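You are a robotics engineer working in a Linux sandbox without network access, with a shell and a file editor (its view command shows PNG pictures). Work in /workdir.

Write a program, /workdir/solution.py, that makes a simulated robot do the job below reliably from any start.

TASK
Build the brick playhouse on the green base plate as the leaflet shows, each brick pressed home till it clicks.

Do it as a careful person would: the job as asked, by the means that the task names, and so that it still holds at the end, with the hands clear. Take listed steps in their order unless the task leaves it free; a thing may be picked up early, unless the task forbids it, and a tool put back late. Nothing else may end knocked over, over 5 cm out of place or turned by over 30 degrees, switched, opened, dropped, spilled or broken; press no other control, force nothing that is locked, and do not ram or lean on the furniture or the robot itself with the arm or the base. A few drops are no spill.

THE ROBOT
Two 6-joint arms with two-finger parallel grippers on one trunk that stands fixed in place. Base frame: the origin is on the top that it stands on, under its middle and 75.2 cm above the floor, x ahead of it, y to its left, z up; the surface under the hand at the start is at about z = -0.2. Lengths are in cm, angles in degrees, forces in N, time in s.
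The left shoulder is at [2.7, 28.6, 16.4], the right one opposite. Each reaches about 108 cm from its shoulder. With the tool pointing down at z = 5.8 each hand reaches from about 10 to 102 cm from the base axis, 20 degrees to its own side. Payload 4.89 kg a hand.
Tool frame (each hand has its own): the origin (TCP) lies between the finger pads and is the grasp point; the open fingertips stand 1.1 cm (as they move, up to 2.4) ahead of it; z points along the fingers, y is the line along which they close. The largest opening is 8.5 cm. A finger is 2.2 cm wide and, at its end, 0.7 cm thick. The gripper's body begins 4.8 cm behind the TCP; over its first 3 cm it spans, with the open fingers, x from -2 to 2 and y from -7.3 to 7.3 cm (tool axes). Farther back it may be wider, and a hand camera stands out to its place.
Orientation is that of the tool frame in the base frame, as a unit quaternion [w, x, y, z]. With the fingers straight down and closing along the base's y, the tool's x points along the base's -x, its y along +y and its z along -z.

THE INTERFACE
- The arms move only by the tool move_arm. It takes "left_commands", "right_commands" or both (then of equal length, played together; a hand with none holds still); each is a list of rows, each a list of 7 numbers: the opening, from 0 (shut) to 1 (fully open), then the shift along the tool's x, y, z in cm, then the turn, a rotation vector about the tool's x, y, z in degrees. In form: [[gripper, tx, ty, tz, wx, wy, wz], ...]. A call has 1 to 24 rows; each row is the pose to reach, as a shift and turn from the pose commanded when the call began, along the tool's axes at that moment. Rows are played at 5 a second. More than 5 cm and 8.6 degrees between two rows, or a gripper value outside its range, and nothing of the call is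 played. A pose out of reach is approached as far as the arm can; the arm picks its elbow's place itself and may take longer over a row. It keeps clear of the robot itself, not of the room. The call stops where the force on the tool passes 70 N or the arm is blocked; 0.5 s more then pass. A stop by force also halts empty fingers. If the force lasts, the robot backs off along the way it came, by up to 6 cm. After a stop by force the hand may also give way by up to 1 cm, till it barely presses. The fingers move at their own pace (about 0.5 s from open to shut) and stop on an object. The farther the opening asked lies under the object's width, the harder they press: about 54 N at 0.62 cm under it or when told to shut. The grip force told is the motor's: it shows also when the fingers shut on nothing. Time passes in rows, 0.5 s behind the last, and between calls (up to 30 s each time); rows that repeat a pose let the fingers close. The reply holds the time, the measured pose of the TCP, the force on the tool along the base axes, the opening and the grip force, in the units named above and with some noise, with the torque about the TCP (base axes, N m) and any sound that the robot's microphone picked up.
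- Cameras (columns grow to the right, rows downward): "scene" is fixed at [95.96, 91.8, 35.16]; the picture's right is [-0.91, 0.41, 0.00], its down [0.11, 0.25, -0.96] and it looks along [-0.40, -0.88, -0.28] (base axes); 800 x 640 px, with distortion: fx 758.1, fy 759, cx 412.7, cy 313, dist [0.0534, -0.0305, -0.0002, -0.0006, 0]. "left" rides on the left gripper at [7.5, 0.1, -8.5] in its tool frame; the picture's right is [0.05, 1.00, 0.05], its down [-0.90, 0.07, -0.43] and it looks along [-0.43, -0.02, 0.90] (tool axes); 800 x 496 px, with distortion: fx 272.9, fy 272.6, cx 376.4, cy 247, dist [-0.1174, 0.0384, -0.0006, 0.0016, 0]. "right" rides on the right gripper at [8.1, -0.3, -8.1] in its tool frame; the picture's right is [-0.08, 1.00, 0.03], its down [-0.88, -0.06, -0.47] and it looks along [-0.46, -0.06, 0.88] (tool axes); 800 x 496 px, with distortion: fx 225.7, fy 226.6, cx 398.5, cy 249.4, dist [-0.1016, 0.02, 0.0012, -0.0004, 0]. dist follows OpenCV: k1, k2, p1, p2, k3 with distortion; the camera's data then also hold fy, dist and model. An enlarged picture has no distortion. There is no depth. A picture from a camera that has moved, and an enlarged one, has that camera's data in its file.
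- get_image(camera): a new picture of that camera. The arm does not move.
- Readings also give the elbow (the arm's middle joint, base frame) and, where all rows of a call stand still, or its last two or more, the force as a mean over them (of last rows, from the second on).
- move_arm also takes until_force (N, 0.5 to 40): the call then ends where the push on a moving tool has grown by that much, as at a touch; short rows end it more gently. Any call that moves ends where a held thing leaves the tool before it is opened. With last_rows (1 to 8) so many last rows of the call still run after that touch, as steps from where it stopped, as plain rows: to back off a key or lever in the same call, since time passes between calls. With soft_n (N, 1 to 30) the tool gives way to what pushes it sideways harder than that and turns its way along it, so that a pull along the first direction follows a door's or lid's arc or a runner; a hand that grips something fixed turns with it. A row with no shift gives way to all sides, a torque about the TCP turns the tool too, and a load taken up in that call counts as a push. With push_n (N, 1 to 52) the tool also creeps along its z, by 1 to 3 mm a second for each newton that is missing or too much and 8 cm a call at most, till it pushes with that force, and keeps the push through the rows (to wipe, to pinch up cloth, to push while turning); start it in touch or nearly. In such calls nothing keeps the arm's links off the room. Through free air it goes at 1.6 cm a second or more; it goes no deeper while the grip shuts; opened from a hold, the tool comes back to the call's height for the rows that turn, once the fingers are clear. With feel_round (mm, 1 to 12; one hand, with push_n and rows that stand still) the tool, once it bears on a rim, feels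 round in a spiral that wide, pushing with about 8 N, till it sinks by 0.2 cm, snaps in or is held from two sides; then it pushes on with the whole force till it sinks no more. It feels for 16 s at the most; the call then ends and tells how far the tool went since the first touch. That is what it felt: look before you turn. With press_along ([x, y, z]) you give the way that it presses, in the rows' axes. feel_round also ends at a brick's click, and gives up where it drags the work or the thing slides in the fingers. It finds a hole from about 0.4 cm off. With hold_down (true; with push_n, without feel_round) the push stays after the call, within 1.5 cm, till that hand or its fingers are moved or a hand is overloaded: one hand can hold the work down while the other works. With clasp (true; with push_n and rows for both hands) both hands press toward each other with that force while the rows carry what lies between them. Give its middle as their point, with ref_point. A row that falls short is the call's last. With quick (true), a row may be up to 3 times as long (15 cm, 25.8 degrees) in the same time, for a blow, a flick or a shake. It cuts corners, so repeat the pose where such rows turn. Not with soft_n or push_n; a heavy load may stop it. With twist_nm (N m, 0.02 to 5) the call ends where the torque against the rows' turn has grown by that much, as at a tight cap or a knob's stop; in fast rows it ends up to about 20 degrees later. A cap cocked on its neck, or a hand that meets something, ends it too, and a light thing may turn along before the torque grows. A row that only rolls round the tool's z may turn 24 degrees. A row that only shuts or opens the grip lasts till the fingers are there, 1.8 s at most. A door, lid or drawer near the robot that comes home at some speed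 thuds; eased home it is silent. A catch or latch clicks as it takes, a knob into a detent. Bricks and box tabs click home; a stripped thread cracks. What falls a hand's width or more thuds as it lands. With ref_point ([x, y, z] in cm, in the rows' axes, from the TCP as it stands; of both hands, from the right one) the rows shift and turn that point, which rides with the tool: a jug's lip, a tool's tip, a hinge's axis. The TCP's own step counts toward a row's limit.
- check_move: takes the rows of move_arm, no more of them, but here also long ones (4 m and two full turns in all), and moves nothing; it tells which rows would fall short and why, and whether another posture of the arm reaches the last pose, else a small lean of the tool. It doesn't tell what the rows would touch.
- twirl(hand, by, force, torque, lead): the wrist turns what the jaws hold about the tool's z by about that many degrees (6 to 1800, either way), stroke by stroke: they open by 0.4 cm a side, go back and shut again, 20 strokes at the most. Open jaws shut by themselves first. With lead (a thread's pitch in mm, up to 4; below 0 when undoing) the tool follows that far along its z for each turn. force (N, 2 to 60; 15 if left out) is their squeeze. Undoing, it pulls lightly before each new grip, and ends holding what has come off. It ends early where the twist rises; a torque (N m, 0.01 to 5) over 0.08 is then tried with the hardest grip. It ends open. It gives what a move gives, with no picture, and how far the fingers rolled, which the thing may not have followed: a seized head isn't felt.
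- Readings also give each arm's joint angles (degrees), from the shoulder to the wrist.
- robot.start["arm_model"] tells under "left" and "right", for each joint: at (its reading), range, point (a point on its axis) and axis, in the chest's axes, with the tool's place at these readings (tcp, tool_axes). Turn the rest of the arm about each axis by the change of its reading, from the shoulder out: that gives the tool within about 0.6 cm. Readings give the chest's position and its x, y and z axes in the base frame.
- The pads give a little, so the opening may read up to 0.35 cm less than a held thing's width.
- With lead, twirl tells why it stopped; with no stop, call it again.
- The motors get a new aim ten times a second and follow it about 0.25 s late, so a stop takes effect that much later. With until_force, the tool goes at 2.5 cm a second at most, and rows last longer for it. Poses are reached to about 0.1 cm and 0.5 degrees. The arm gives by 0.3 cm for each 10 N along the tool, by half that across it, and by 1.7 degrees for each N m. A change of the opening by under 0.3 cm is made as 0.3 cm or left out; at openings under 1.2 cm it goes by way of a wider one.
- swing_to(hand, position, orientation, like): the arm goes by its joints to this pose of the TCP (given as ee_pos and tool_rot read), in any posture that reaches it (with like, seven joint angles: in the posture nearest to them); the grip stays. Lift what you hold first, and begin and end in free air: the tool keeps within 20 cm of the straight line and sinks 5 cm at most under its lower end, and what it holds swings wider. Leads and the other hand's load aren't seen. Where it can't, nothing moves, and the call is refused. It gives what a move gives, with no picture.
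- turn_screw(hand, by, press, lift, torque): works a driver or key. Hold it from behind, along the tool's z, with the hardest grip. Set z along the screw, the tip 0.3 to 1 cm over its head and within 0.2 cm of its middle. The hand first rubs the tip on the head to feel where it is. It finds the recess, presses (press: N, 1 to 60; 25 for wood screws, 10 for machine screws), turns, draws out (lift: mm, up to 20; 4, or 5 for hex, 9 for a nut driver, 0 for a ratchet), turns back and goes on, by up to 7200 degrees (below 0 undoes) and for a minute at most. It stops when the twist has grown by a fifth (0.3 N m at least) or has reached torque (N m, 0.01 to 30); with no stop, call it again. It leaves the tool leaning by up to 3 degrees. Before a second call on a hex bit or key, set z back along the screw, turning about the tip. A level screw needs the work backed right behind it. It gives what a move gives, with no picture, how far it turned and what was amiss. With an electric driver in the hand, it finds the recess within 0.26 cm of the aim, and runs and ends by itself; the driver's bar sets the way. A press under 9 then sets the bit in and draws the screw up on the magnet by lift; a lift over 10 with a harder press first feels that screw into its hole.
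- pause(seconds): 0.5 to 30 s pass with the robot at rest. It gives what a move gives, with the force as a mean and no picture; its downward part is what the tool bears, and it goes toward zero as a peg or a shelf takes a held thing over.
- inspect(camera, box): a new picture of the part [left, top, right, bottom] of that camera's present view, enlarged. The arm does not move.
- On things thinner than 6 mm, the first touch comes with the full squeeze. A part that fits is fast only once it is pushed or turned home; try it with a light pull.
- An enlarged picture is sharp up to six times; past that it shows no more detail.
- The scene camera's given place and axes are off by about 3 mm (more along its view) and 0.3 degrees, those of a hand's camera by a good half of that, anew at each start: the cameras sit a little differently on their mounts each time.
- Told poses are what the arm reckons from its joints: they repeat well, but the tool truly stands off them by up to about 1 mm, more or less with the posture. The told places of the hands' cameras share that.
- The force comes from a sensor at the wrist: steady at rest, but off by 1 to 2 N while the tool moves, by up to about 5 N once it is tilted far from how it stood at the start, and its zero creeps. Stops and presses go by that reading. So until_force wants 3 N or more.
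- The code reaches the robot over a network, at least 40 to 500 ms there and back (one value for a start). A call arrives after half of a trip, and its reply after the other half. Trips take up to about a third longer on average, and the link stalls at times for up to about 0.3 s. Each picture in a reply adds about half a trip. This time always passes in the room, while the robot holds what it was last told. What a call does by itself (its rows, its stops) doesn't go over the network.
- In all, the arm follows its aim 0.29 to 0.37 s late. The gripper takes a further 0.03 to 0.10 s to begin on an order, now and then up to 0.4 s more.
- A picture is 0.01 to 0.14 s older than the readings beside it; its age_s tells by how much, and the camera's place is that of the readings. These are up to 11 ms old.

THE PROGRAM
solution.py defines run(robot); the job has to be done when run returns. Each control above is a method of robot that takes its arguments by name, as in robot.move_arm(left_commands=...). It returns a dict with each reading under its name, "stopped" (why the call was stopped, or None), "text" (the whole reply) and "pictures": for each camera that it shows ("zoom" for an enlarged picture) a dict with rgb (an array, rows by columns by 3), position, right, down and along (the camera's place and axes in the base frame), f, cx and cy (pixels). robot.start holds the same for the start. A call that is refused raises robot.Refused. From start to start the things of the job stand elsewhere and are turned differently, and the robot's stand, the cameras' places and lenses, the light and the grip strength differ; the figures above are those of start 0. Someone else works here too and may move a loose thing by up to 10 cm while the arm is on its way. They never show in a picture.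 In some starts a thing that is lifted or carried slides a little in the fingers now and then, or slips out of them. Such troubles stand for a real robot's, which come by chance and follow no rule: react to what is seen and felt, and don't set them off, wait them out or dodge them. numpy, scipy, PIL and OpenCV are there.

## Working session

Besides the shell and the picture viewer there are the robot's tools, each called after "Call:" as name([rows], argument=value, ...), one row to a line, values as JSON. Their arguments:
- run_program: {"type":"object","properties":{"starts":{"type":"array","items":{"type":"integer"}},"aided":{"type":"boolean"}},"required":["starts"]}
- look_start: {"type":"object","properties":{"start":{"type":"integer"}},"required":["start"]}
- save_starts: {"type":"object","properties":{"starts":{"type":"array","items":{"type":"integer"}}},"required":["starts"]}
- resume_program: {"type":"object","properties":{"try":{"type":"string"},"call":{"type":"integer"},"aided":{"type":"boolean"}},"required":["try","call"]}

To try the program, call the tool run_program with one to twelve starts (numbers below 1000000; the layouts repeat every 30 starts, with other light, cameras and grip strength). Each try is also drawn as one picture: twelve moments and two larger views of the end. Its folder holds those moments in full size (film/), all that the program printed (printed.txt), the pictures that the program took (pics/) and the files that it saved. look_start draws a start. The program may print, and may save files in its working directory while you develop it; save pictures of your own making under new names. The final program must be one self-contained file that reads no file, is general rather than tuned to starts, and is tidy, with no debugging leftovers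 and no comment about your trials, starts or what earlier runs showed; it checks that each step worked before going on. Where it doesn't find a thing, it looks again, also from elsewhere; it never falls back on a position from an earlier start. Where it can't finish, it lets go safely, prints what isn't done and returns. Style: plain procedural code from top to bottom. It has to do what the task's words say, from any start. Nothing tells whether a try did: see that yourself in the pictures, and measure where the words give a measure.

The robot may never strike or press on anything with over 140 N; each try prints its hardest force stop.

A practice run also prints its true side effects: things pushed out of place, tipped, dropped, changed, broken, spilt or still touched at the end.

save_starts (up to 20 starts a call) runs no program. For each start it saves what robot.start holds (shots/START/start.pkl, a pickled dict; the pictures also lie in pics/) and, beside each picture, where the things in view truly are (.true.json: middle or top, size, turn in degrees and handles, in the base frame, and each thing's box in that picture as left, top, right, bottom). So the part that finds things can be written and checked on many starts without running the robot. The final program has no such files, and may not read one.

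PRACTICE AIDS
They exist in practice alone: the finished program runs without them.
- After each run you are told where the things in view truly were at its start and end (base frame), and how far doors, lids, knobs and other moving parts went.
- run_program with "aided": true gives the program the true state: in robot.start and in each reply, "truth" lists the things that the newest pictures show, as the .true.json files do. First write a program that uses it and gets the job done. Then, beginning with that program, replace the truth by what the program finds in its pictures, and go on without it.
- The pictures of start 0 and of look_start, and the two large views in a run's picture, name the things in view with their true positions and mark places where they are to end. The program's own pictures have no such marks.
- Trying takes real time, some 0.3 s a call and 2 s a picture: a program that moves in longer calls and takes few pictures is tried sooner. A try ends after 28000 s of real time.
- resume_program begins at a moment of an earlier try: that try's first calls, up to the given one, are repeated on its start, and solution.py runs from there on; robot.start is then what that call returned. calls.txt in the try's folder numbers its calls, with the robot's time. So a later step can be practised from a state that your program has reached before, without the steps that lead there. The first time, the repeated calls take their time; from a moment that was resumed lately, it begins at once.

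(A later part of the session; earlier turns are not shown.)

```bash
cd /workdir && cat src/e_task.py src/f_set.py
```

```text
# ---------------------------------------------------------------- choosing a grip

def hand_points(gap):
    """Points on the fingers, their links, the camera and the gripper's body, from between the fingertips."""
    fingers = np.concatenate([
        mesh(np.linspace(-1.1, 1.1, 7), [0, 0.35, 0.7], [0, 0.35]),
        mesh(np.linspace(-1.1, 1.1, 5), [0, 0.7, 1.35], np.linspace(0.8, 3.6, 5)),
        mesh(np.linspace(-2, 2, 5), [0, 1.2, 2.4], [4.0]),
        mesh(np.linspace(-2, 2, 5), [3, 4.5], [6.0])]) + [0, gap / 2, 0]
    return np.concatenate([fingers, fingers * [1, -1, 1], mesh([-11, -8.5, -6], [-2.5, 0, 2.5], [7.8]),
                           mesh([4.2], [-3, 0, 3], [10, 12.5, 15])])


def room_for(tips, gap, things):
    """The least distance between the hand, with its fingertips at this pose, and the things."""
    points = carry(tips, hand_points(gap))
    near = [thing for thing in things if length(thing[1][:2, 3] - tips[:2, 3]) < 18]
    return min([gaps_to(points, *thing).min() for thing in near] + [5.0])


def room_on_table(tips, gap, brick):
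    """The least distance between the hand and the table with all on it but this brick."""
    others = [thing for thing in standing_things() if not same_place({"pose": thing[1]}, brick)]
    return min(room_for(tips, gap, others), carry(tips, hand_points(gap))[:, 2].min() - world["table"])


def grips_on(kind):
    """The ways to hold a brick: the fingertips' pose on it, the width held and a cost."""
    long, wide, height = size_of(kind)
    studs = studs_of(kind)
    level = height - (1.6 if kind == "window" else 1.0)
    ways = []
    if kind != "roof slope":
        reach = min(long / 2 - 1.1, 1.7)
        ways += [(shift(x, 0, level), wide, abs(x) + (kind == "window"))
                 for x in np.arange(-1.6, 1.7, 0.4) if abs(x) < reach]
    if long < 7:
        middle = -0.6 if kind == "roof slope" else 0.0
        ways += [(shift(0, middle + y, level) @ turn(z=90), long, 0.1 * long + 2 * abs(y))
                 for y in (-0.3, 0, 0.3)]
    if kind != "window":
        ways += [(shift(x, studs[:, 1].mean(), height + 0.17), np.ptp(studs[:, 1]) + 2 * STUD_RADIUS, 3 + abs(x))
                 for x in np.unique(studs[:, 0])[1:] - PITCH / 2]
    return [{"tips": tips @ turn(z=flip), "width": width, "cost": cost, "by studs": tips[2, 3] > height}
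            for tips, width, cost in ways for flip in (0, 180)]


def hand_pose(tips, width):
    return tips @ shift(z=tip_length(width))


def awkwardness(hand, pose):
    """A cost for a wrist near its stop and for a camera near the leaflet's stand."""
    camera = carry(pose, [-10, 0, 8])
    return max(abs(wrist_angle(hand, pose)) - 100, 0) / 150 + 0.3 * max(12 - gap_to_stand(camera), 0)


def placing_grips(hand, kind, target):
    """The grips with which a brick can be brought to its place on the plate."""
    grips = []
    for grip in grips_on(kind):
        tips = shift(z=0.3 * grip["by studs"]) @ target @ grip["tips"]
        pose = hand_pose(world["plate"] @ tips, grip["width"])
        room = room_for(tips, grip["width"] + 0.5, world["built"])
        if room > (0.0 if grip["by studs"] else 0.25) and reachable(hand, pose):
            outlook = 0.08 * length(carry(tips, [-8, 0, 0])[:2])
            grips.append(dict(grip, cost=grip["cost"] + outlook + awkwardness(hand, pose)))
    return grips


def best_pick(hand, brick, grips):
    """The best of the grips for a brick as it lies, or None."""
    kind, (long, wide, _) = brick["kind"], size_of(brick["kind"])
    picks = []
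    for spin in range(0, 360, 360 if kind == "roof slope" else 90 if long == wide else 180):
        for grip in grips:
            tips = brick["pose"] @ turn(z=spin) @ grip["tips"]
            pose = hand_pose(tips, grip["width"])
            for slack in (1.0, 0.5):
                gap = grip["width"] + slack
                room = room_on_table(tips, gap, brick)
                if room > (0.03 if grip["by studs"] else 0.12) and reachable(hand, pose):
                    cost = grip["cost"] + awkwardness(hand, pose) + 5 * max(0.5 - room, 0) - slack
                    picks.append(dict(grip, cost=cost, hand=hand, brick=brick, spin=spin, gap=gap))
    return min(picks, key=lambda pick: pick["cost"], default=None)


def choose_pick(bricks, target):
    """The best hand, brick and grip for a place on the plate, or None."""
    picks = []
    for hand in HANDS if bricks else ():
        grips = placing_grips(hand, bricks[0]["kind"], target)
        for brick in bricks:
            across = -HANDS[hand] * brick["pose"][1, 3]
            pick = best_pick(hand, brick, grips) if across < 22 and tilt_of(brick["pose"]) < 35 else None
            if pick:
                picks.append(dict(pick, cost=pick["cost"] + 0.3 * max(across + 5, 0)))
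    return min(picks, key=lambda pick: pick["cost"], default=None)


# ---------------------------------------------------------------- taking and laying down

def holds(hand):
    load = world[hand]["load"]
    return load is not None and abs(finger_gap(hand) - load["width"]) < 0.35


def let_go(hand):
    """Opens the fingers a little and draws them straight back."""
    world[hand]["load"] = None
    set_fingers(hand, finger_gap(hand) + 0.6)
    move(hand, (world[hand]["aim"] @ shift(z=1.5), 0.8), (world[hand]["aim"] @ shift(z=4.5), 3.1))


def over_plate(pose):
    return (abs((inverse(world["plate"]) @ pose)[:2, 3]) < size_of("base plate")[:2] / 2 + 2).all()


def lift(hand):
    """Lifts the held brick a little. Returns whether it came up without the plate."""
    start = world[hand]["aim"]
    move(hand, (shift(z=1.2) @ start, 0.5))
    if not over_plate(start) or start[2, 3] > world["table"] + 14:
        return True
    view = look(hand, carry(world["plate"], corners_of("base plate")))
    if track_plate(hand, view) and world["plate"][2, 3] < world["table"] + 0.35:
        return True
    move(hand, (start, 0.2), until_force=5)
    return False


def take(pick):
    """Grips a loose brick and lifts it. Returns whether the hand holds it."""
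    hand, brick, kind = pick["hand"], pick["brick"], pick["brick"]["kind"]
    grip = hand_pose(turn(z=pick["spin"]) @ pick["tips"], pick["width"])
    world[hand]["gap"] = FULL_GAP
    travel(hand, brick["pose"] @ grip @ shift(z=4))
    again = refit_brick(brick, look(hand, carry(brick["pose"], corners_of(kind, 1.5))))
    if again["quality"] < 0.45:
        return False
    pose = again["pose"] @ grip
    world[hand]["gap"] = pick["gap"]
    depth = top_of(kind, inverse(pick["tips"]))
    move(hand, (pose @ shift(z=depth + 0.6), 0.8))
    if not move(hand, (pose, 0.15), until_force=4):
        if length(measured(hand)[:3, 3] - pose[:3, 3]) > 0.3 * depth:
            move(hand, (pose @ shift(z=5), 2))
            return False
    set_fingers(hand, 0.0)
    world[hand]["load"] = {"kind": kind, "width": pick["width"], "by studs": pick["by studs"],
                           "held": inverse(hand_pose(pick["tips"], pick["width"])),
                           "origin": again["pose"] @ turn(z=pick["spin"])}
    if not holds(hand) or not lift(hand):
        let_go(hand)
        return False
    world["loose"] = [other for other in world["loose"] if not same_place(other, brick)]
    watch_stand()
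    return True


def lay_down(hand, pose):
    """Lays the held brick down at this pose and looks for it there, or where it fell on the way."""
    load = world[hand]["load"]
    goal = pose @ inverse(load["held"])
    underside = carry(measured(hand) @ load["held"], stud_grid(*KINDS[load["kind"]][1:3], 0))
    touches = any(gaps_to(underside, *thing).min() < 0.1 for thing in standing_things())
    if finger_gap(hand) > 0.4 and (not touches or lift(hand)) and travel(hand, shift(z=3) @ goal):
        move(hand, (shift(z=-1) @ goal, 0.15), until_force=4)
    spot = measured(hand)[:3, 3]
    let_go(hand)
    find_again(hand, load["kind"], spot)


def find_again(hand, kind, spot):
    """Looks round a spot, from several sides, while a brick of this kind is missing."""
    for step in [(2, 0, 0), (10, 0, 0), (2, 12 * HANDS[hand], 0), (-6, 0, 0)]:
        if kind in missing_kinds():
            note_bricks(look_down(hand, spot + step, 26))


# ---------------------------------------------------------------- setting a brick

def bare_edges(hand, kind, pose, view):
    """The samples of a brick that neither the house hides nor the soft pads bulge over."""
    edges = edges_of(kind)
    points = carry(pose, edges[:, 0])
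    x, y, z = carry(inverse(measured(hand)), points).T
    hidden = (abs(x) < 1.3) & (abs(abs(y) - finger_gap(hand) / 2) < 0.1) & (z > -tip_length(0))
    for other, place in world["built"][1:]:
        hidden |= hidden_by(points, view["pose"][:3, 3], other, world["plate"] @ place)
    return edges[~hidden]


def find_under_hand(hand, kind, guess, view):
    """The pose of the brick in or under the fingers, also after a slide, or None."""
    tips = fingertips(hand)
    searches = (mesh(np.linspace(-0.3, 0.3, 5), [0], np.linspace(-0.2, 0.2, 3)),
                mesh(np.linspace(-1.5, 1.5, 21), np.linspace(-30, 30, 11), np.linspace(-1, 0.6, 9)))
    for slides in searches:
        guesses = [tips @ shift(x, 0, z) @ turn(y=pitch) @ inverse(tips) @ guess for x, pitch, z in slides]
        pose = fit_brick(kind, view, guesses, 3, bare_edges(hand, kind, guess, view))["pose"]
        brick = fit_brick(kind, view, [pose], 1, bare_edges(hand, kind, pose, view))
        if brick["quality"] > 0.7:
            break
    return brick["pose"] if brick["quality"] > 0.5 else None


def look_at_work(hand, kind, pose, target):
    """One picture of both a brick and the plate round its place."""
    studs = studs_of("base plate")
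    near = studs[length(studs[:, :2] - target[:2, 3]) < 8 + target[2, 3]]
    return look(hand, np.r_[carry(pose, corners_of(kind, 1.5)), carry(world["plate"], near)])


def check_load(hand, target):
    """Measures the held brick and the plate anew. Returns whether the brick can still be set."""
    if not holds(hand):
        return False
    load = world[hand]["load"]
    view = look_at_work(hand, load["kind"], measured(hand) @ load["held"], target)
    pose = find_under_hand(hand, load["kind"], measured(hand) @ load["held"], view)
    if pose is None:
        return False
    load["held"] = inverse(measured(hand)) @ pose
    if not track_plate(hand, view) and not search_plate():
        return False
    grip = shift(z=0.35 * load["by studs"]) @ target @ inverse(load["held"])
    room = room_for(grip @ shift(z=-tip_length(load["width"])), load["width"], world["built"])
    return holds(hand) and room > -0.1 and tilt_of(grip) < 15 and reachable(hand, world["plate"] @ grip)


def way_in(kind, target):
    """The shift that keeps a sinking brick off its neighbours, and the height that clears them."""
    x, y, _ = size_of(kind) / 2
    body = carry(target, mesh(np.linspace(-x, x, 13), np.linspace(-y, y, 9), [1.0]))
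    near = [thing for thing in world["built"] if gaps_to(body, *thing).min() < 0.3]
    steps = sorted(mesh([-0.25, 0, 0.25], [-0.25, 0, 0.25], [0]), key=length)
    aside = max(steps, key=lambda step: all(gaps_to(body + step, *thing).min() > 0.2 for thing in near))
    return aside, max([top_of(*thing) - target[2, 3] for thing in near] + [1.0]) + 1.0


def seat_error(kind, target, pose):
    """How far a brick's underside is beside its place, and how high its corners are over it."""
    misses = carry(inverse(world["plate"]) @ pose - target, corners_of(kind)[::2])
    return length(misses[:, :2].mean(0)), misses[:, 2]


def settle(hand, height):
    """Corrects the held brick's pose along the camera's line of sight to a known height over the plate."""
    load = world[hand]["load"]
    pose = measured(hand) @ load["held"]
    sight = carry(pose, [0, 0, LAYER]) - (measured(hand) @ world[hand]["mount"])[:3, 3]
    rise = height - (inverse(world["plate"]) @ pose)[2, 3]
    load["held"] = inverse(measured(hand)) @ shift(*sight * rise / sight[2]) @ pose


def lower_onto_studs(hand, target):
    """Brings the held brick down squarely onto its studs. Returns whether it rests there."""
    load, hindered = world[hand]["load"], 0
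    kind = load["kind"]
    aside, clear = way_in(kind, target)
    over_all = max(top_of(*thing) for thing in world["built"]) + 1 - target[2, 3]

    def over(height, step=(0, 0)):
        return world["plate"] @ shift(*step[:2], height) @ target @ inverse(load["held"])

    def error():
        beside, heights = seat_error(kind, target, measured(hand) @ load["held"])
        return beside, heights.mean()

    for attempt in range(10):
        beside, height = error()
        if beside > 1.5:
            free = travel(hand, over(max(over_all, clear), aside))
        elif height > clear + 1:
            free = move(hand, (over(height, aside), 1), (over(clear, aside), 0.5), until_force=5)
        else:
            legs = [(over(1.0), 0.3)]
            if height > 1.1 or beside > 0.5:
                legs = [(raised(world[hand]["aim"], over(clear)[2, 3] - 0.3), 0.5),
                        (over(clear - 0.3, aside), 0.4), (over(1.1, aside), 0.4)]
            free = move(hand, *legs, (over(0.8), 0.15), (over(0.15), 0.12), until_force=5)
        if not check_load(hand, target):
            return False
        if abs(error()[1] - ON_STUDS) < 0.25:
            settle(hand, target[2, 3] + ON_STUDS)
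            if error()[0] < 0.045 + 0.007 * attempt:
                return True
        elif error()[1] < ON_STUDS and error()[0] < 0.15:
            return True
        else:
            hindered += not free
            if hindered == 3:
                return False
    return False


def studs_under(kind, target):
    """Where the studs stand that a brick takes in at its place, in its own frame."""
    studs = np.concatenate([carry(inverse(target) @ pose, studs_of(other)) for other, pose in world["built"]])
    studs -= [0, 0, STUD_HEIGHT]
    return studs[(abs(studs) < [*size_of(kind)[:2] / 2, 0.1]).all(1)]


def press(hand, most, wary=False):
    """Presses straight down, harder step by step, till a click is heard; then eases off.

    A wary press ends early on a brick that doesn't give at all. Returns whether it gave.
    """
    start, clicks, zero = world[hand]["aim"], world["clicks"], force_on(hand)
    first, offset = fingertips(hand)[:3, 3], np.zeros(3)
    inward = unit(world[hand]["foot"] - first[:2])
    for _ in range(14):
        push, drift = force_on(hand) - zero, fingertips(hand)[:3, 3] - first
        gave = drift[2] < -0.025
        enough = 0.45 * most if world["clicks"] > clicks else most if gave or not wary else 17
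        if push[2] > enough or drift[2] < -0.55 or length(drift[:2]) > 0.3:
            break
        offset += [*(0.012 * push[:2] - 0.7 * drift[:2] + 0.04 * inward), -0.3]
        if not move(hand, (shift(*offset) @ start, 0.16)):
            break
    move(hand, (measured(hand), 0.5))
    return gave


def press_from_above(hand, kind, target, pose):
    """Presses on a brick with the shut fingertips, over those of its studs that have farthest to go."""
    studs, place = studs_under(kind, target), world["plate"] @ target
    heights = carry(inverse(place) @ pose, studs)[:, 2]
    x, y, _ = np.average(studs, 0, heights - min(heights.min(), 0) + 0.03)
    quarters = round(yaw_of(inverse(place) @ world[hand]["aim"]) / 90)
    tips = shift(x, y, size_of(kind)[2] + STUD_HEIGHT)
    if kind == "roof slope":
        tips = shift(x, y - (1.1 if quarters % 2 else 0.7), slope_height(y))
    tips = tips @ turn(z=90 * quarters)
    if room_for(shift(z=0.2) @ target @ tips, 0, world["built"]) < 0:
        return
    goal = hand_pose(place @ tips, 0)
    world[hand]["gap"] = 0.0
    travel(hand, shift(z=2.5) @ goal)
    move(hand, (shift(z=0.9) @ goal, 0.5), (shift(z=-0.4) @ goal, 0.12), until_force=5)
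    if measured(hand)[2, 3] < goal[2, 3] + 0.8:
        press(hand, min(8 * len(studs) + 6, 52))
    move(hand, (shift(z=4.5) @ world[hand]["aim"], 1.6))


def inspect_brick(hand, kind, target):
    """Looks at a brick that has been set, if need be anew from higher up. Returns its pose or None."""
    set_fingers(hand, FULL_GAP)
    for attempt in range(2):
        view = look_at_work(hand, kind, world["plate"] @ target, target)
        if track_plate(hand, view, [(kind, world["plate"] @ target)]):
            pose = find_under_hand(hand, kind, world["plate"] @ target, view)
            if pose is not None or attempt:
                return pose
        elif not search_plate():
            return None
        spot = carry(world["plate"] @ target, [0, 0, 11])
        travel(hand, shift(*spot) @ turn(z=yaw_of(world[hand]["aim"]) / 2))
    return None


def set_brick(hand, target):
    """Sets the held brick on its studs, and presses it in if the grip allows. Returns whether it got there."""
    load = world[hand]["load"]
    most = min(6.5 * len(studs_under(load["kind"], target)) + 5, 42)
    for attempt in range(4):
        if not holds(hand) or not lower_onto_studs(hand, target):
            lay_down(hand, load["origin"])
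            return False
        if load["by studs"] or all_clicked() or press(hand, most, wary=attempt < 3):
            break
        settle(hand, target[2, 3] + STUD_HEIGHT + 0.03)
    let_go(hand)
    return True


def all_clicked():
    """Whether the bricks built so far and the one at hand have all been heard to click."""
    return world["clicks"] >= len(world["built"])


def press_home(hand, kind, target):
    """Presses a brick that has been set till it is seen and heard to be home.

    Returns False if the brick turns out to lie loose.
    """
    for attempt in range(6):
        pose = inspect_brick(hand, kind, target)
        if pose is None:
            find_again(hand, kind, carry(world["plate"], target[:3, 3]))
            return False
        beside, heights = seat_error(kind, target, pose)
        if beside < 0.25 and heights.max() < 0.15 and (all_clicked() or attempt > 3):
            return True
        if heights.min() > 0.2 and (beside > 0.15 or attempt > 1) or beside > 0.4:
            vivid = world["vivid"].get(kind, 0)
            world["loose"].append({"kind": kind, "pose": pose, "quality": 0.8, "vivid": vivid})
            return False
        press_from_above(hand, kind, target, pose)
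        for other, place in world["built"][:0:-1]:
            if attempt == 2 and not all_clicked():
                world["built"].append((kind, target))
                press_from_above(hand, other, place, world["plate"] @ place)
                world["built"].pop()
    raise GiveUp(f"The {kind} is stuck askew on its studs.")
```

```bash
cd /workdir && cat src/g_turn.py src/h_job.py dev/x2.py dev/build.py dev/debug_tail.py dev/replay.py dev/common.py dev/ed.py dev/log.sh
```

```text
# ---------------------------------------------------------------- bricks that lie badly

def loose_grips(brick):
    """The ways to hold a brick however it lies, also with the hand leaning over it."""
    kind, pose = brick["kind"], brick["pose"]
    size = size_of(kind) + [0, 0, STUD_HEIGHT]
    middle = [0, 0.4 * (kind == "roof slope"), size[2] / 2]
    grips = []
    for axis in (1, 2) if size[0] > 7 else (0, 1):
        for way, lean, depth in mesh([-1, 1], [-25, 0, 20, 40, 58], [1.7, 1.1]):
            closing = way * pose[:3, axis]
            if abs(closing[2]) > 0.6:
                continue
            ahead, slant = unit(np.cross(closing, [0, 0, 1])), np.sin(np.radians(lean))
            frame = shift(*carry(pose, np.where(np.arange(3) == axis, [0, 0, size[2] / 2], middle)))
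            frame[:3, :3] = np.c_[ahead, closing, np.cross(ahead, closing)]
            heights = carry(inverse(frame) @ pose, outline(kind)[:, 0])[:, 2]
            level = max(heights.max() - depth, heights.min() + 0.2 + 1.1 * abs(slant))
            grips.append({"tips": inverse(pose) @ frame @ shift(-0.9 * slant, 0, level) @ turn(y=lean),
                          "width": size[axis], "by studs": False, "cost": abs(lean) / 30 - depth})
    return grips


def better_lie(brick, grip):
    """How to turn a held brick onto its underside, or from its studs onto a side, and the cost.

    The hand can lean only so far; a low brick may be left to tip the rest of the way by itself.
    """
    kind, tips, lies = brick["kind"], grip["tips"], []
    upturned = tilt_of(brick["pose"]) > 125
    ups = [(0, -1, 0), (1, 0, 0), (-1, 0, 0)] + [(0, 1, 0)] * (kind != "roof slope") if upturned else [(0, 0, 1)]
    for up in np.array(ups) @ tips[:3, :3]:
        lean = unit(np.cross(up, [0, 0, 1])) * np.degrees(np.arccos(np.clip(up[2], -1, 1)))
        possible = np.clip(lean, [-46, -32, 0], [46, 58, 0])
        short = length(lean - possible)
        if up[2] > -0.5 and short < (9 if upturned or kind == "window" else 45):
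            lies.append((short / 8 + length(possible) / 30, turn(*possible) @ turn(*-turn_of(tips))))
    return min(lies, key=lambda lie: lie[0], default=(None, None))


def free_spots(hand):
    """Bare, even spots of the table in a hand's reach, the roomiest first."""
    spots = []
    for y in (36, 10):
        view = look_down(hand, [54, y * HANDS[hand]])
        note_bricks(view)
        near = mesh(np.arange(45, 64, 3), HANDS[hand] * np.arange(y - 15, y + 13, 3), [world["table"] + 0.4])
        patches = near[:, None] + mesh(np.linspace(-4, 4, 17), np.linspace(-4, 4, 17), [0])
        tints = unit(sample(view, "light", patches))
        spread = np.percentile(length(tints - np.median(tints, 1, keepdims=True)), 98, axis=1)
        spots += list(near[(spread < 0.15) & in_view(view, patches).all(1)])
    rooms = [min(gaps_to(spot, *thing) for thing in standing_things()) for spot in spots]
    return [spots[k] for k in np.argsort(rooms)[::-1] if rooms[k] > 4.5]


def plan_lay(pick, lie, spots, target):
    """A pose on one of the spots at which the hand can let the brick go and fetch it again, or None."""
    hand, kind = pick["hand"], pick["brick"]["kind"]
    for spot in spots:
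        for yaw in range(0, 360, 30):
            pose = turn(z=yaw) @ lie
            pose = shift(*spot[:2], world["table"] - foot_of(kind, pose)) @ pose
            tips = pose @ pick["tips"]
            if (reachable(hand, hand_pose(tips, pick["width"]))
                    and room_on_table(tips, pick["width"] + 0.6, pick["brick"]) > 0.05):
                upright = {"kind": kind, "pose": shift(*spot) @ turn(z=yaw_of(pose))}
                if tilt_of(pose) > 50 or choose_pick([upright], target):
                    return pose
                break
    return None


def lay_better(brick, target):
    """Lays a brick that no hand can take to its place on a free spot, turning it towards upright.

    Returns whether there was a way to try.
    """
    hand, plans = hand_for(brick["pose"][:3, 3]), []
    for grip in loose_grips(brick):
        tips, (cost, lie) = brick["pose"] @ grip["tips"], better_lie(brick, grip)
        gap = grip["width"] + 1.0
        room = min(room_on_table(tips @ shift(z=back), gap, brick) for back in (0, 2, 4))
        if lie is not None and room > 0.1 and reachable(hand, hand_pose(tips, grip["width"])):
            plans.append((grip["cost"] + cost, dict(grip, hand=hand, brick=brick, spin=0, gap=gap), lie))
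    spots = free_spots(hand) if plans else []
    for _, pick, lie in sorted(plans, key=lambda plan: plan[0]):
        pose = plan_lay(pick, lie, spots, target)
        if pose is not None:
            if take(pick):
                lay_down(hand, pose)
            return True
    return False


def put_stand_back():
    """Slides the leaflet's stand back if an upper arm has brushed it forward. Returns whether it had to."""
    for attempt in range(3):
        park(*HANDS)
        watch_stand()
        ends = mesh([-2.6], [-16, 16], [4.5])
        ahead = (carry(inverse(world["stand's place"]) @ world["stand"], ends) - ends)[:, 0]
        if ahead.max() < 3.5:
            return attempt > 0
        spot = world["stand"] @ shift(*ends[ahead.argmax()])
        hand = hand_for(spot[:3, 3])
        for z, y, yaw in mesh([0, 3, 6], [0, -3.5, 3.5], [90, -90]):
            near, far = (spot @ shift(x - 0.58 * z, y, z) @ turn(y=25) @ turn(z=yaw) for x in (4, 0.6 - ahead.max()))
            if reachable(hand, hand_pose(near, 0)) and room_for(near, 0, standing_things()) > 0.7:
                world[hand]["gap"] = 0.0
                travel(hand, hand_pose(near, 0))
                move(hand, (hand_pose(far, 0), 0.5), until_force=25)
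                move(hand, (hand_pose(near, 0), 2))
                break
    return True


# ---------------------------------------------------------------- the job

def set_up(robot):
    world.update(robot=robot, reading=robot.start, clicks=0, table=0.0, plate=None, loose=[], vivid={},
                 stand=shift(30), built=[("base plate", np.eye(4))])
    for hand in HANDS:
        picture = robot.start["pictures"][hand]
        world[hand] = {"aim": measured(hand), "gap": FULL_GAP, "load": None, "camera error": np.eye(4),
                       "lens": make_view(picture, None),
                       "mount": inverse(measured(hand)) @ camera_pose(picture),
                       "foot": np.array(robot.start["arm_model"][hand]["point"][0][:2])}


def prepare():
    """Finds the leaflet's stand and the plate, calibrates both cameras and finds the bricks."""
    park(*HANDS)
    if not watch_stand(22):
        move("left", (shift(52, 5, HIGH) @ turn(z=140) @ turn(y=-20), ROW_SHIFT))
        if not watch_stand(22, "left"):
            return False
    world["stand's place"] = world["stand"]
    if not search_plate():
        return False
    for hand in sorted(HANDS, key=lambda name: name != hand_for(world["plate"][:3, 3])):
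        if not any(calibrate(hand) or not search_plate() for _ in range(4)):
            return False
    if world["plate"][0, 0] > 0:
        world["plate"] = world["plate"] @ turn(z=180)
    survey()
    return True


def add_brick(kind, target):
    """Fetches one brick and presses it home. Returns whether it sits."""
    world["clicks"], surveys = min(world["clicks"], len(world["built"]) - 1), [3.0, -3.0]
    for _ in range(10):
        bricks = [brick for brick in world["loose"] if brick["kind"] == kind]
        bricks = [brick for brick in bricks if over_plate(brick["pose"])] or bricks
        pick = choose_pick(bricks, target)
        if pick is None:
            if put_stand_back() or any(lay_better(brick, target) for brick in bricks):
                continue
            if not surveys:
                break
            survey(surveys.pop())
            continue
        hand, spot = pick["hand"], pick["brick"]["pose"][:3, 3]
        yaw = yaw_of(pick["brick"]["pose"] @ turn(z=pick["spin"]) @ pick["tips"])
        note_bricks(look_down(hand, spot + carry(turn(z=yaw), [2, 0, 0]), 20 + spot[2] / 2, yaw, (10, 11)))
        pick = choose_pick([brick for brick in world["loose"]
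                            if brick["kind"] == kind and length(brick["pose"][:3, 3] - spot) < 3], target)
        if pick is None:
            find_again(hand, kind, spot)
        elif take(pick) and set_brick(pick["hand"], target) and press_home(pick["hand"], kind, target):
            return True
    return False


def build():
    for _, kind, column, row, layer, spin in LEAFLET[len(world["built"]) - 1:]:
        target = shift((column - 6) * PITCH, (row - 4) * PITCH, PLATE_HEIGHT + layer * LAYER) @ turn(z=spin)
        if not add_brick(kind, target):
            return
        world["built"].append((kind, target))


def run(robot):
    set_up(robot)
    try:
        if prepare():
            build()
            put_stand_back()
    except (GiveUp, robot.Refused) as reason:
        print(reason)
    park(*HANDS)
    for step, kind, *_ in LEAFLET[len(world["built"]) - 1:]:
        print(f"Not done: the {kind} of step {step}.")

def tumble(brick, up, times):
    """dev only: lays a brick on another face and photographs it"""
    kind = brick['kind']; hand = hand_for(brick['pose'][:3, 3]); plans = []
    for grip in loose_grips(brick):
        u = np.array(up) @ grip['tips'][:3, :3]; lean = unit(np.cross(u, [0, 0, 1])) * np.degrees(np.arccos(np.clip(u[2], -1, 1)))
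        possible = np.clip(lean, [-46, -32, 0], [46, 58, 0]); tips = brick['pose'] @ grip['tips']; gap = grip['width'] + 1
        if u[2] > -.5 and length(lean - possible) < 9 and min(room_on_table(tips @ shift(z=b), gap, brick) for b in (0, 2, 4)) > .1 and reachable(hand, hand_pose(tips, grip['width'])):
            plans.append((grip['cost'] + length(lean - possible) / 8, dict(grip, hand=hand, brick=brick, spin=0, gap=gap), turn(*possible) @ turn(*-turn_of(grip['tips']))))
    _log('tumble', kind, up, len(plans))
    spots = free_spots(hand) if plans else []
    _log('spots', len(spots))
    for _, pick, lie in sorted(plans, key=lambda p: p[0]):
        pose = plan_lay(pick, lie, spots, None)
        if pose is not None:
            _log(_f(pick))
            if not take(pick): return
            globals()['find_again'] = lambda *a: None
            lay_down(hand, pose)
            world['loose'].append(dict(brick, pose=pose, quality=0.5))
            for yaw in (0, 90): look_down(hand, pose[:3, 3] + carry(turn(z=yaw), [2, 0, 0]), 20, yaw, (10, 11))
            _log('LAID', kind, _f(pose), pose.tolist()); return True
def build():
    for kind, up in (('window', (0, 1, 0)), ('yellow 2x2', (1, 0, 0)), ('roof slope', (1, 0, 0)), ('grey 2x2', (0, 1, 0)), ('brown 2x4', (0, 1, 0)), ('light blue 2x6', (1, 0, 0))):
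        any(tumble(b, up, 1) for b in [b for b in world['loose'] if b['kind'] == kind])
    for kind, lean in (('roof slope', (0, 58)), ('yellow 2x4', (45, 0)), ('blue 2x2', (30, 50)), ('yellow 2x6', (50, 0)), ('roof slope', (35, 40))):
        for b in [b for b in world['loose'] if b['kind'] == kind and tilt_of(b['pose']) < 5][::-1]:
            pick = choose_pick([b], shift(z=PLATE_HEIGHT))
            if pick:
                hand = pick['hand']; spots = free_spots(hand)
                if spots and take(pick):
                    travel(hand, shift(*spots[0][:2], 12) @ turn(*lean)); world[hand]['load'] = None; set_fingers(hand, FULL_GAP)
                    for yaw in (0, 90): look_down(hand, spots[0] + carry(turn(z=yaw), [2, 0, 0]), 20, yaw, (10, 11))
                    _log('DROPPED', kind, spots[0]); break
    survey()
"""build.py [final] [stop=N] [resume=RUN:BRICK] [extra=file]: concatenates src/*.py into solution.py"""
import sys,glob,pickle
o=dict(a.split('=') if '=' in a else (a,1) for a in sys.argv[1:])
s=''.join(open(f).read() for f in sorted(glob.glob('src/*.py')))
def states(run):
    f=open(glob.glob(f'runs/{run}*/**/states.pkl',recursive=True)[0],'rb')
    while True:
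        try: yield pickle.load(f)
        except EOFError: return
if 'final' not in o:
    res=None
    if 'resume' in o:
        run,k=o['resume'].split(':'); e=[e for e in states(run) if e[0]=='brick' and len(e[2]['built'])==int(k)][0]; res=pickle.dumps(e[1:]); print('resume at call',e[1])
    s+=open('dev/debug_tail.py').read()+f"_STOP={o.get('stop',99)}\n_RESUME={res!r}\n"
    if 'extra' in o: s+=open(o['extra']).read()
compile(s,'solution.py','exec'); open('solution.py','w').write(s)


# ======== development wrapper ========
import pickle as _pk, time as _tm, traceback as _tb
np.set_printoptions(suppress=True, precision=2, linewidth=200)
_L = open('log.txt', 'w'); _N = {'calls': 0, 'depth': 0}
def _log(*a): print(f"[{_N['calls']}]", ' ' * _N['depth'], *a, file=_L); _L.flush()
def _f(x):
    if isinstance(x, np.ndarray) and x.shape == (4, 4):
        y = yaw_of(x); return f"{x[:3,3]}y{y:.1f}t{turn_of(turn(z=-y)@x)[:2].round(1)}"
    if isinstance(x, dict):
        if 'rgb' in x: return 'view'
        if 'tips' in x: return f"pick({x.get('hand')} {_f(x['brick'])} tips{_f(x['tips'])} w{x['width']:.1f} gap{x['gap']:.1f} c{x['cost']:.1f})"
        if 'quality' in x: return f"{x['kind']} {_f(x['pose'])} q{x['quality']:.2f} v{x.get('vivid',0):.0f}"
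    if isinstance(x, (float, np.floating)): return f'{x:.3f}'
    if isinstance(x, (tuple, list)): return '(' + ', '.join(map(_f, x)) + ')'
    return str(x)
class _Robot:
    def __init__(s, r): s.r = r; s.start = r.start; s.Refused = r.Refused
    def __getattr__(s, n):
        def call(**kw):
            _N['calls'] += 1; r = getattr(s.r, n)(**kw)
            if n == 'move_arm':
                ex = [l[:18] if 'as much as was asked' in l else l[:160] for l in r['text'].split('\n') if not l.startswith(('hardest', 'stops so', 'left_', 'right_', 'chest', 'time', 'left j', 'right j'))]
                h = 'left' if 'left_commands' in kw else 'right'; o = {k: v for k, v in kw.items() if 'commands' not in k}
                world['reading'] = r
                if ex or o or length(force_on(h)) > 3.5: _log('  move', h[0], *o.values(), _f(measured(h)), 'F', r[h + '_force'], 'T', r[h + '_torque'], 'gap', r[h + '_finger_gap'], *ex)
            return r
        return call
def _wrap(n, args=False):
    if n not in globals(): return
    g = globals()[n]
    def w(*a, **k):
        if args: _log('>', n, _f(a))
        _N['depth'] += 1
        try: r = g(*a, **k)
        finally: _N['depth'] -= 1
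        if n == 'watch_stand':
            if not r or length((world['stand'] - _N.get('st', 0))[:3, 3]) > 0.7: _log(n, r, _f(world['stand'])); _N['st'] = world['stand']
            return r
        if n == 'seat_error':
            if _N.get('se') == _f(r): return r
            _N['se'] = _f(r)
        _log(n, '=', _f(r) if n != 'find_under_hand' or r is None else '', _f(world['plate']) if n in ('track_plate', 'calibrate') else '', _f(world[a[0]]['camera error']) if n == 'calibrate' else '', f"q{_N.get('q',0):.2f} gap{finger_gap(a[0])}" + (_f(inverse(measured(a[0])) @ r) if r is not None else '') if n == 'find_under_hand' else '')
        if n == 'survey':
            _log('missing', missing_kinds())
            for b in world['loose']: _log('  ', _f(b))
        return r
    globals()[n] = w
for _n in 'calibrate find_plate survey choose_pick take find_under_hand track_plate seat_error press inspect_brick lift plan_lay watch_stand'.split(): _wrap(_n)
for _n in 'add_brick press_from_above lay_down find_again lay_better put_stand_back hunt'.split(): _wrap(_n, True)
_fb = fit_brick
def fit_brick(*a, **k):
    r = _fb(*a, **k); _N['q'] = r['quality']; return r
def _state(): return {k: ({a: (dict(b, rgb=np.zeros((496, 800, 0)), light=None, grey=None) if a == 'lens' else b) for a, b in v.items()} if k in HANDS else {a: b for a, b in v.items() if a != 'pictures'} if k == 'reading' else v) for k, v in world.items() if k != 'robot'}
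_S = open('states.pkl', 'wb')
_lk = look
def look(hand, points):
    v = _lk(hand, points); _pk.dump(('look', _N['calls'], hand, v['pose'], v['focal'], v['centre'], _state()), _S); _S.flush(); return v
_ab = add_brick
def add_brick(*a):
    _pk.dump(('brick', _N['calls'], _state()), _S); _S.flush(); _log('=== brick', len(world['built']), 't', world['reading']['time'], 'real %.0f' % (_tm.time() - _N['t0']))
    if len(world['built']) > _STOP: return False
    return _ab(*a)
_run = run
def run(robot):
    _N['t0'] = _tm.time(); robot = _Robot(robot)
    if _RESUME:
        _N['calls'], st = _pk.loads(_RESUME)
        globals()['set_up'] = lambda r: world.update(st, robot=r); globals()['prepare'] = lambda: True
    try: _run(robot)
    except Exception: _log(_tb.format_exc()); print(_tb.format_exc()[-700:])
    print('built', len(world['built']) - 1, 'real %.0f' % (_tm.time() - _N['t0']))
    if world['plate'] is not None:
        p = robot.get_image(camera='scene')['pictures']['scene']; u = project(make_view(p, camera_pose(p)), carry(world['plate'], mesh([-11, 11], [-8, 8], [0, 11])))
        robot.inspect(camera='scene', box=[int(x) for x in np.r_[np.maximum(u.min(0), 0), np.minimum(u.max(0), [800, 640])]])
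exec(open('dev/common.py').read())
def states(run):
    f=open(glob.glob(f'runs/{run}*/**/states.pkl',recursive=True)[0],'rb')
    while True:
        try: yield pickle.load(f)
        except EOFError: return
_LC={}
def looks(run):
    d=glob.glob(f'runs/{run}*')[0]
    pics=sorted(glob.glob(d+'/pics/*zoom.png'),key=lambda s:int(os.path.basename(s).split('_')[0]))
    if run in _LC: return _LC[run]
    out=[]
    for e in [e for e in states(run) if e[0]=='look']:
        while pics:
            p=pics.pop(0); j=json.load(open(p[:-3]+'json'))
            if abs(j['f']-e[4][0])<1e-6 and abs(j['cx']-e[5][0])<1e-6: out.append((e,p)); break
    _LC[run]=out; return out
def at(run,call):
    e,p=min(looks(run),key=lambda t:abs(t[0][1]-call))
    world.clear(); world.update(e[6]); v=load(p); v['pose']=e[3]; v['focal']=e[4]; v['centre']=e[5]; v['file']=p
    return e[2],v
def tgt(k):
    _,kind,c,r,l,s=LEAFLET[k-1]; return kind,shift((c-6)*PITCH,(r-4)*PITCH,PLATE_HEIGHT+l*LAYER)@turn(z=s)
np.set_printoptions(legacy='1.25')
import sys,json,glob,time,pickle,os; sys.path.insert(0,'dev')
for f in sorted(glob.glob('src/*.py')): exec(compile(open(f).read(),f,'exec'))
from montage import montage
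np.set_printoptions(suppress=True,precision=2,linewidth=200)
def load(f,fix=np.eye(4)):
    f=f.replace('.png',''); p=json.load(open(f+'.json')); p['rgb']=cv2.imread(f+'.png')[...,::-1].copy(); return make_view(p,camera_pose(p)@fix)
def draw(v,things,k=1,crop=None,size=None):
    im=v['rgb'][...,::-1]; o=np.zeros(2)
    if crop is not None:
        u=project(v,crop); c=(u.min(0)+u.max(0))/2; r=np.ptp(u,axis=0).max()/2; o=c-r; k=size/(2*r)
        im=cv2.warpAffine(im,np.array([[k,0,-o[0]*k],[0,k,-o[1]*k]]),(size,size),flags=cv2.INTER_CUBIC)
    else: im=cv2.warpAffine(im,np.array([[k,0,0],[0,k,0.]]),(int(im.shape[1]*k),int(im.shape[0]*k)),flags=cv2.INTER_CUBIC)
    for b in things:
        for u in (project(v,visible_edges(edges_of(b['kind']),v,b['pose'])[0])-o)*k: cv2.circle(im,tuple((u*16).round().astype(int)),12,(255,0,255) if b['kind']!='roof slope' else (255,255,0),-1,cv2.LINE_AA,4)
    return im
def truth(s):
    T={}
    for c in ['scene','left','right']:
        for t in json.load(open(f'shots/{s%30}/pics/000_{c}.true.json'))['things']: T[(t['name'],tuple(t['centre']))]=t
    return list(T.values())
def sub(p,*pairs):
    p='/workdir/'+(p if '/' in p else 'src/'+p); s=open(p).read()
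    for a,b in zip(pairs[::2],pairs[1::2]):
        assert s.count(a)==1,(s.count(a),a); s=s.replace(a,b)
    open(p,'w').write(s)
def fn(p,name,text):
    """replace the top-level function `name` by text"""
    import re
    p='/workdir/'+(p if '/' in p else 'src/'+p); s=open(p).read()
    a=s.index('\ndef '+name+'(')+1; m=re.search(r'\n\n\n(?=\S)',s[a:]); b=a+m.end() if m else len(s)
    t=text.strip('\n'); open(p,'w').write(s[:a]+((t+('\n\n\n' if m else '\n\n')) if t else '')+s[b:])
#!/bin/bash
# log.sh RUN [pattern to drop]
grep -v -E "take = True|lift = True|track_plate = True|inspect_brick|> add_brick|move . 4 .*[0-9]$|find_under_hand.*gap8|press_from_above = |${2:-zzzz}" /workdir/runs/$1*/log.txt | sed -E 's/ +/ /g; s/ T \[[^]]*\]//' | cut -c1-180
```

```bash
cd /workdir && ls runs | tail -12; for r in 017_start8 017_start9; do echo == $r; grep -n -E "tumble|spots|LAID|DROPPED|pick\(|stand|take|Trace|Error|stopped|blocked|thud" runs/$r*/log.txt | cut -c1-200 | head -90; done
```

```text
015_start34
015_start5
015_start7
015_start8
016_start10
016_start34
016_start5
016_start7
016_start8
016_start9
017_start8
017_start9
== 017_start8
1:[2]  watch_stand True [29.7  8.3  0. ]y-4.5t[0. 0.]
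3:[15]     move l 4 [49.06  4.93  2.52]y0.0t[ 0.  -0.1] F [0.5, 0.4, 1.0] T [-0.08, 0.06, 0.02] gap 0.0 stopped in row 15 
8:[40]     move r 4 [56.89 10.39  2.54]y0.0t[0.  0.1] F [0.9, -0.1, 1.0] T [0.03, 0.07, 0.02] gap 0.0 stopped in row 14 
31:[65]  tumble window (0, 1, 0) 4
32:[70]  spots 7
37:[70]  tumble yellow 2x2 (1, 0, 0) 2
38:[75]  spots 9
40:[75]  pick(left yellow 2x2 [42.29 30.64 -0.25]y-6.8t[2.7 0.5] q0.95 v154 tips[-0.76  0.    1.11]y0.0t[ 0.  57.5] w3.2 gap4.2 c0.2)
48:[83]   watch_stand False [29.7  8.3  0. ]y-4.5t[0. 0.]
49:[83]  take = True   
52:[86]     move l 4 [43.8  16.9   1.87]y60.2t[  0.  -32.1] F [-0.5, 0.4, -0.1] T [0.0, -0.12, -0.02] gap 3.16 stopped in row 3 (
54:[92]  LAID yellow 2x2 [45.   19.    0.62]y60.0t[  0.  -89.5] [[0.003953230275128919, -0.8660254037844386, -0.49998437172614907, 45.0], [0.00684719569054279, 0.5000000000000002, -0.8659983348200938,
55:[92]  tumble roof slope (1, 0, 0) 4
56:[97]  spots 7
58:[97]  pick(right roof slope [ 60.27 -18.34  -0.14]y53.9t[-0.5  0.2] q1.00 v28 tips[-0.38  0.    0.66]y-180.0t[ -0.  -24.8] w4.8 gap5.8 c-0.9)
62:[105]   watch_stand True [31.4  7.7  0. ]y-9.3t[0. 0.]
63:[105]  take = True   
66:[108]     move r 4 [ 56.58 -41.97   2.32]y-0.1t[-0.3 58. ] F [-2.0, -0.6, -0.4] T [0.07, 0.11, -0.08] gap 4.76 stopped in row 3 (
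68:[114]  LAID roof slope [ 54.  -42.    1.4]y180.0t[  0.  -82.8] [[-0.12461930677548273, 2.9694293121151596e-17, 0.9922046302949803, 54.0], [2.0388863333160787e-16, -1.0, 5.553567437994643e-17, -42.0
69:[114]  tumble grey 2x2 (0, 1, 0) 2
70:[118]  spots 6
72:[118]  pick(right grey 2x2 [ 41.24 -12.32  -0.23]y-26.9t[ 0.1 -0.1] q0.97 v19 tips[ 0.   -0.38  0.66]y-90.0t[ -0.  -25.1] w3.2 gap4.2 c-0.9)
75:[125]  take = True   
77:[127]     move r 4 [ 59.68 -16.02   2.39]y0.0t[ 0.1 58. ] F [-1.7, -0.2, -0.5] T [0.05, 0.13, -0.03] gap 3.16 stopped in row 18 
79:[133]  LAID grey 2x2 [ 57.   -16.     0.61]y90.0t[83.1  0. ] [[5.9848188837317386e-18, -0.12047066834267407, 0.9927168871682747, 57.0], [0.9999999999999998, -9.997268907888556e-18, -7.2419404198650
80:[133]  tumble brown 2x4 (0, 1, 0) 4
81:[137]  spots 1
83:[137]  pick(right brown 2x4 [ 48.94 -10.79  -0.15]y38.8t[-0.3 -0.3] q0.99 v44 tips[ 0.   -0.38  0.66]y-90.0t[ -0.  -24.7] w6.4 gap7.4 c-0.9)
86:[144]  take = True   
88:[146]     move r 4 [ 64.19 -42.99   1.43]y60.0t[ 0.  57.9] F [0.4, -0.3, 0.1] T [-0.02, 0.21, -0.04] gap 6.35 stopped in row 21 
90:[152]  LAID brown 2x4 [ 63.   -45.     0.61]y150.0t[82.7 -0. ] [[-0.8660254037844385, -0.06320099924500334, 0.4959895499851113, 63.0], [0.5000000000000001, -0.10946734178146927, 0.8590791005974355,
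91:[152]  tumble light blue 2x6 (1, 0, 0) 2
92:[157]  spots 5
94:[157]  pick(left light blue 2x6 [46.06 46.26 -0.22]y19.7t[0.3 0.1] q1.00 v112 tips[-0.76 -0.    1.13]y0.0t[-0.  57.9] w3.2 gap4.2 c0.2)
101:[165]   watch_stand True [33.2  7.   0. ]y-13.8t[0. 0.]
102:[165]  take = True   
105:[168]     move l 4 [43.86  4.91  5.1 ]y60.1t[ -0.3 -32. ] F [-0.1, 0.5, -0.3] T [0.07, -0.12, 0.01] gap 3.16 stopped in row 2 (
107:[174]  LAID light blue 2x6 [45.    7.    3.82]y60.0t[  0.  -89.9] [[0.0006066152896963098, -0.8660254037844385, -0.49999963201775505, 45.0], [0.0010506885024019574, 0.5000000000000001, -0.86602476
108:[174]  choose_pick = pick(right roof slope [ 66.74 -13.93  -0.44]y-79.6t[1.  2.3] q0.95 v26 tips[ 0.   -0.6   0.92]y90.0t[0. 0.] w4.8 gap5.8 c0.2)   
109:[179]  choose_pick = pick(right roof slope [ 52.58 -27.35  -0.15]y33.7t[-0.1 -0.1] q0.96 v30 tips[ 0.   -0.6   0.92]y90.0t[0. 0.] w4.8 gap5.3 c0.8)   
110:[183]  choose_pick = pick(right roof slope [ 60.   -27.21  -0.15]y12.1t[ 0.1 -0. ] q0.97 v29 tips[ 0.   -0.6   0.92]y90.0t[0. 0.] w4.8 gap5.8 c0.3)   
111:[187]  choose_pick = pick(left yellow 2x4 [59.57 30.45 -0.19]y-102.4t[-0.2  0.5] q0.86 v142 tips[-0.    0.    0.92]y0.0t[0. 0.] w3.2 gap4.2 c-0.4)   
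114:[199]  take = True   
115:[205]  DROPPED yellow 2x4 [60.   39.   -0.56]
116:[205]  choose_pick = pick(right blue 2x2 [ 72.95 -25.19   0.08]y-38.1t[-0.5 -0.4] q0.99 v162 tips[-0.    0.    0.92]y180.0t[0. 0.] w3.2 gap4.2 c-0.4)   
117:[210]  choose_pick = pick(left yellow 2x6 [49.83 31.59 -0.17]y86.5t[-3.2  0.1] q0.93 v149 tips[-0.    0.    0.92]y0.0t[0. 0.] w3.2 gap4.2 c-0.4)   
120:[222]   watch_stand False [33.5  7.1  0. ]y-13.8t[0. 0.]
121:[222]  take = True   
124:[228]  DROPPED yellow 2x6 [60.   36.   -0.56]
125:[228]  choose_pick = pick(right roof slope [ 52.6  -27.37  -0.18]y33.7t[-0. -0.] q0.94 v30 tips[ 0.   -0.6   0.92]y90.0t[0. 0.] w4.8 gap5.3 c0.8)   
126:[233]  choose_pick = pick(right roof slope [ 66.74 -13.93  -0.44]y-79.6t[1.  2.3] q0.95 v26 tips[ 0.   -0.6   0.92]y90.0t[0. 0.] w4.8 gap5.8 c0.2)   
127:[237]  choose_pick = pick(right roof slope [ 60.01 -27.22  -0.15]y11.9t[0.1 0.2] q0.96 v29 tips[ 0.   -0.6   0.92]y90.0t[0. 0.] w4.8 gap5.8 c0.2)   
144:[283]  > put_stand_back ()
146:[290]   watch_stand True [30.3  8.3  0. ]y-7.5t[0. 0.]
147:[290]  put_stand_back = True   
== 017_start9
1:[2]  watch_stand True [27.8 -9.4  0. ]y2.7t[0. 0.]
3:[16]     move r 4 [ 50.55 -12.     3.08]y0.0t[0.  0.1] F [-0.1, 0.1, 0.6] T [0.01, -0.05, 0.0] gap 0.0 stopped in row 16 
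5:[26]     move l 4 [ 51.09 -12.06   3.09]y0.3t[0.2 0.1] F [-0.2, 0.2, 0.7] T [-0.06, -0.04, 0.02] gap 0.0 stopped in row 13 
29:[51]  tumble window (0, 1, 0) 4
30:[56]  spots 19
35:[56]  tumble yellow 2x2 (1, 0, 0) 0
36:[56]  spots 0
37:[56]  tumble yellow 2x2 (1, 0, 0) 2
38:[61]  spots 13
40:[61]  pick(right yellow 2x2 [ 38.41 -37.3    0.35]y-0.1t[ 0.3 -0.1] q0.95 v119 tips[-0.76  0.    1.13]y-0.0t[ 0.  58.1] w3.2 gap4.2 c0.2)
42:[63]  take = False   
43:[63]  tumble roof slope (1, 0, 0) 2
44:[68]  spots 20
46:[68]  pick(left roof slope [65.46 28.44  0.32]y-15.5t[-0.9 -0.1] q0.96 v6 tips[-0.76 -0.    1.13]y-0.0t[ 0.  58.1] w4.8 gap5.8 c0.2)
51:[76]   watch_stand True [30.1 -8.6  0. ]y9.0t[0. 0.]
52:[76]  take = True   
54:[78]     move l 4 [57.72 45.01  3.11]y-0.1t[  0. -32.] F [-0.1, -0.6, 1.0] T [0.07, 0.0, 0.08] gap 4.76 stopped in row 21 
56:[84]  LAID roof slope [60.   45.    1.97]y0.0t[ -0. -90.] [[2.6014325978469624e-12, 1.1999254285015821e-17, -1.0, 60.0], [1.7189750100159802e-17, 0.9999999999999999, 1.1999254285060536e-17, 45.0], 
57:[84]  tumble grey 2x2 (0, 1, 0) 4
58:[88]  spots 8
60:[88]  pick(left grey 2x2 [49.67 19.92  0.36]y144.8t[0.1 0.2] q0.98 v6 tips[ 0.   -0.38  0.66]y-90.0t[  0.  -25.1] w3.2 gap4.2 c-0.9)
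63:[95]   watch_stand False [30.1 -8.6  0. ]y9.0t[0. 0.]
64:[95]  take = True   
66:[97]     move l 4 [65.32  2.32  2.12]y30.1t[ 0.1 58.1] F [0.5, -1.2, 2.1] T [0.1, -0.03, -0.18] gap 3.16 stopped in row 21 
68:[103]  LAID grey 2x2 [63.    1.    1.16]y120.0t[83.1 -0. ] [[-0.49999999999999967, -0.10331346251738871, 0.8598408739195108, 63.0], [0.8660254037844386, -0.059648055395327, 0.4964293600176723, 1.0]
69:[103]  tumble brown 2x4 (0, 1, 0) 2
70:[108]  spots 12
72:[108]  pick(right brown 2x4 [ 58.02 -29.17   0.41]y59.5t[ 0.  -0.5] q0.98 v28 tips[ 0.   -0.38  0.66]y-90.0t[ -0. -25.] w6.4 gap7.4 c-0.9)
75:[115]  take = True   
78:[117]     move r [53.22 -1.38  8.65]y21.3t[-10.5  46.1] F [1.7, 2.7, 2.5] T [-0.12, -0.07, 0.09] gap 6.36 the right upper arm leant on something, up to 48 N stopped in row 14 (right hand): the arm 
80:[119]     move r [54.22 -0.39 11.93]y21.2t[-10.4  45.6] F [2.1, 3.1, 2.3] T [-0.19, 0.0, 0.09] gap 6.96 the right upper arm leant on something, up to 65 N stopped in row 3 (right hand): the arm was
83:[123]  LAID brown 2x4 [51.    2.    1.16]y120.0t[83. -0.] [[-0.5000000000000001, -0.10488565051870376, 0.8596505105653508, 51.0], [0.8660254037844385, -0.06055575856110303, 0.4963194536839046, 2.0]
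84:[123]  tumble light blue 2x6 (1, 0, 0) 2
85:[127]  spots 13
87:[127]  pick(right light blue 2x6 [ 43.   -49.23   0.33]y-15.0t[ 0.3 -0.2] q1.00 v80 tips[-0.76  0.    1.12]y0.0t[-0.  58.2] w3.2 gap4.2 c0.2)
89:[129]  take = False   
90:[129]  choose_pick = pick(left roof slope [57.3  29.05  0.31]y109.0t[0.1 0.3] q0.92 v6 tips[ 0.   -0.6   0.92]y-90.0t[0. 0.] w4.8 gap5.8 c0.2)   
93:[141]   watch_stand True [31.6 -7.6  0. ]y14.7t[0. 0.]
94:[141]  take = True   
95:[147]  DROPPED roof slope [51.   19.   -0.01]
96:[147]  choose_pick = pick(left yellow 2x4 [60.6  21.19  0.36]y-104.0t[0.1 0.2] q0.93 v108 tips[-0.    0.    0.92]y180.0t[0. 0.] w3.2 gap4.2 c-0.4)   
99:[158]   watch_stand False [31.6 -7.6  0. ]y14.7t[0. 0.]
100:[158]  take = True   
101:[164]  DROPPED yellow 2x4 [51.   19.   -0.01]
102:[164]  choose_pick = pick(left blue 2x2 [57.38 11.53  0.37]y-162.9t[0.  0.2] q0.95 v124 tips[-0.    0.    0.92]y180.0t[0. 0.] w3.2 gap4.2 c-0.4)   
105:[175]   watch_stand False [31.6 -7.6  0. ]y14.7t[0. 0.]
106:[175]  take = True   
107:[177]    move l [63.01 29.94 11.98]y0.0t[30.2 49.9] F [0.0, 0.0, 1.2] T [-0.07, -0.11, -0.05] gap 8.52 heard: thud
108:[181]  DROPPED blue 2x2 [63.   30.   -0.01]
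110:[181]  choose_pick = pick(right roof slope [ 68.71 -28.32  -0.48]y27.9t[ 0.  -0.1] q0.96 v4 tips[ 0.   -0.6   0.92]y-90.0t[0. 0.] w4.8 gap5.8 c0.1)   
111:[188]  take = False   
112:[188]  choose_pick = pick(left roof slope [42.1  14.35  0.32]y176.7t[-0.4 -0.1] q0.96 v5 tips[ 0.   -0.6   0.92]y90.0t[0. 0.] w4.8 gap5.8 c0.2)   
115:[200]  take = True   
116:[206]  DROPPED roof slope [63.   30.   -0.01]
133:[245]  > put_stand_back ()
136:[253]   watch_stand True [27.4 -9.6  0. ]y3.9t[0. 0.]
137:[253]  put_stand_back = True   
```

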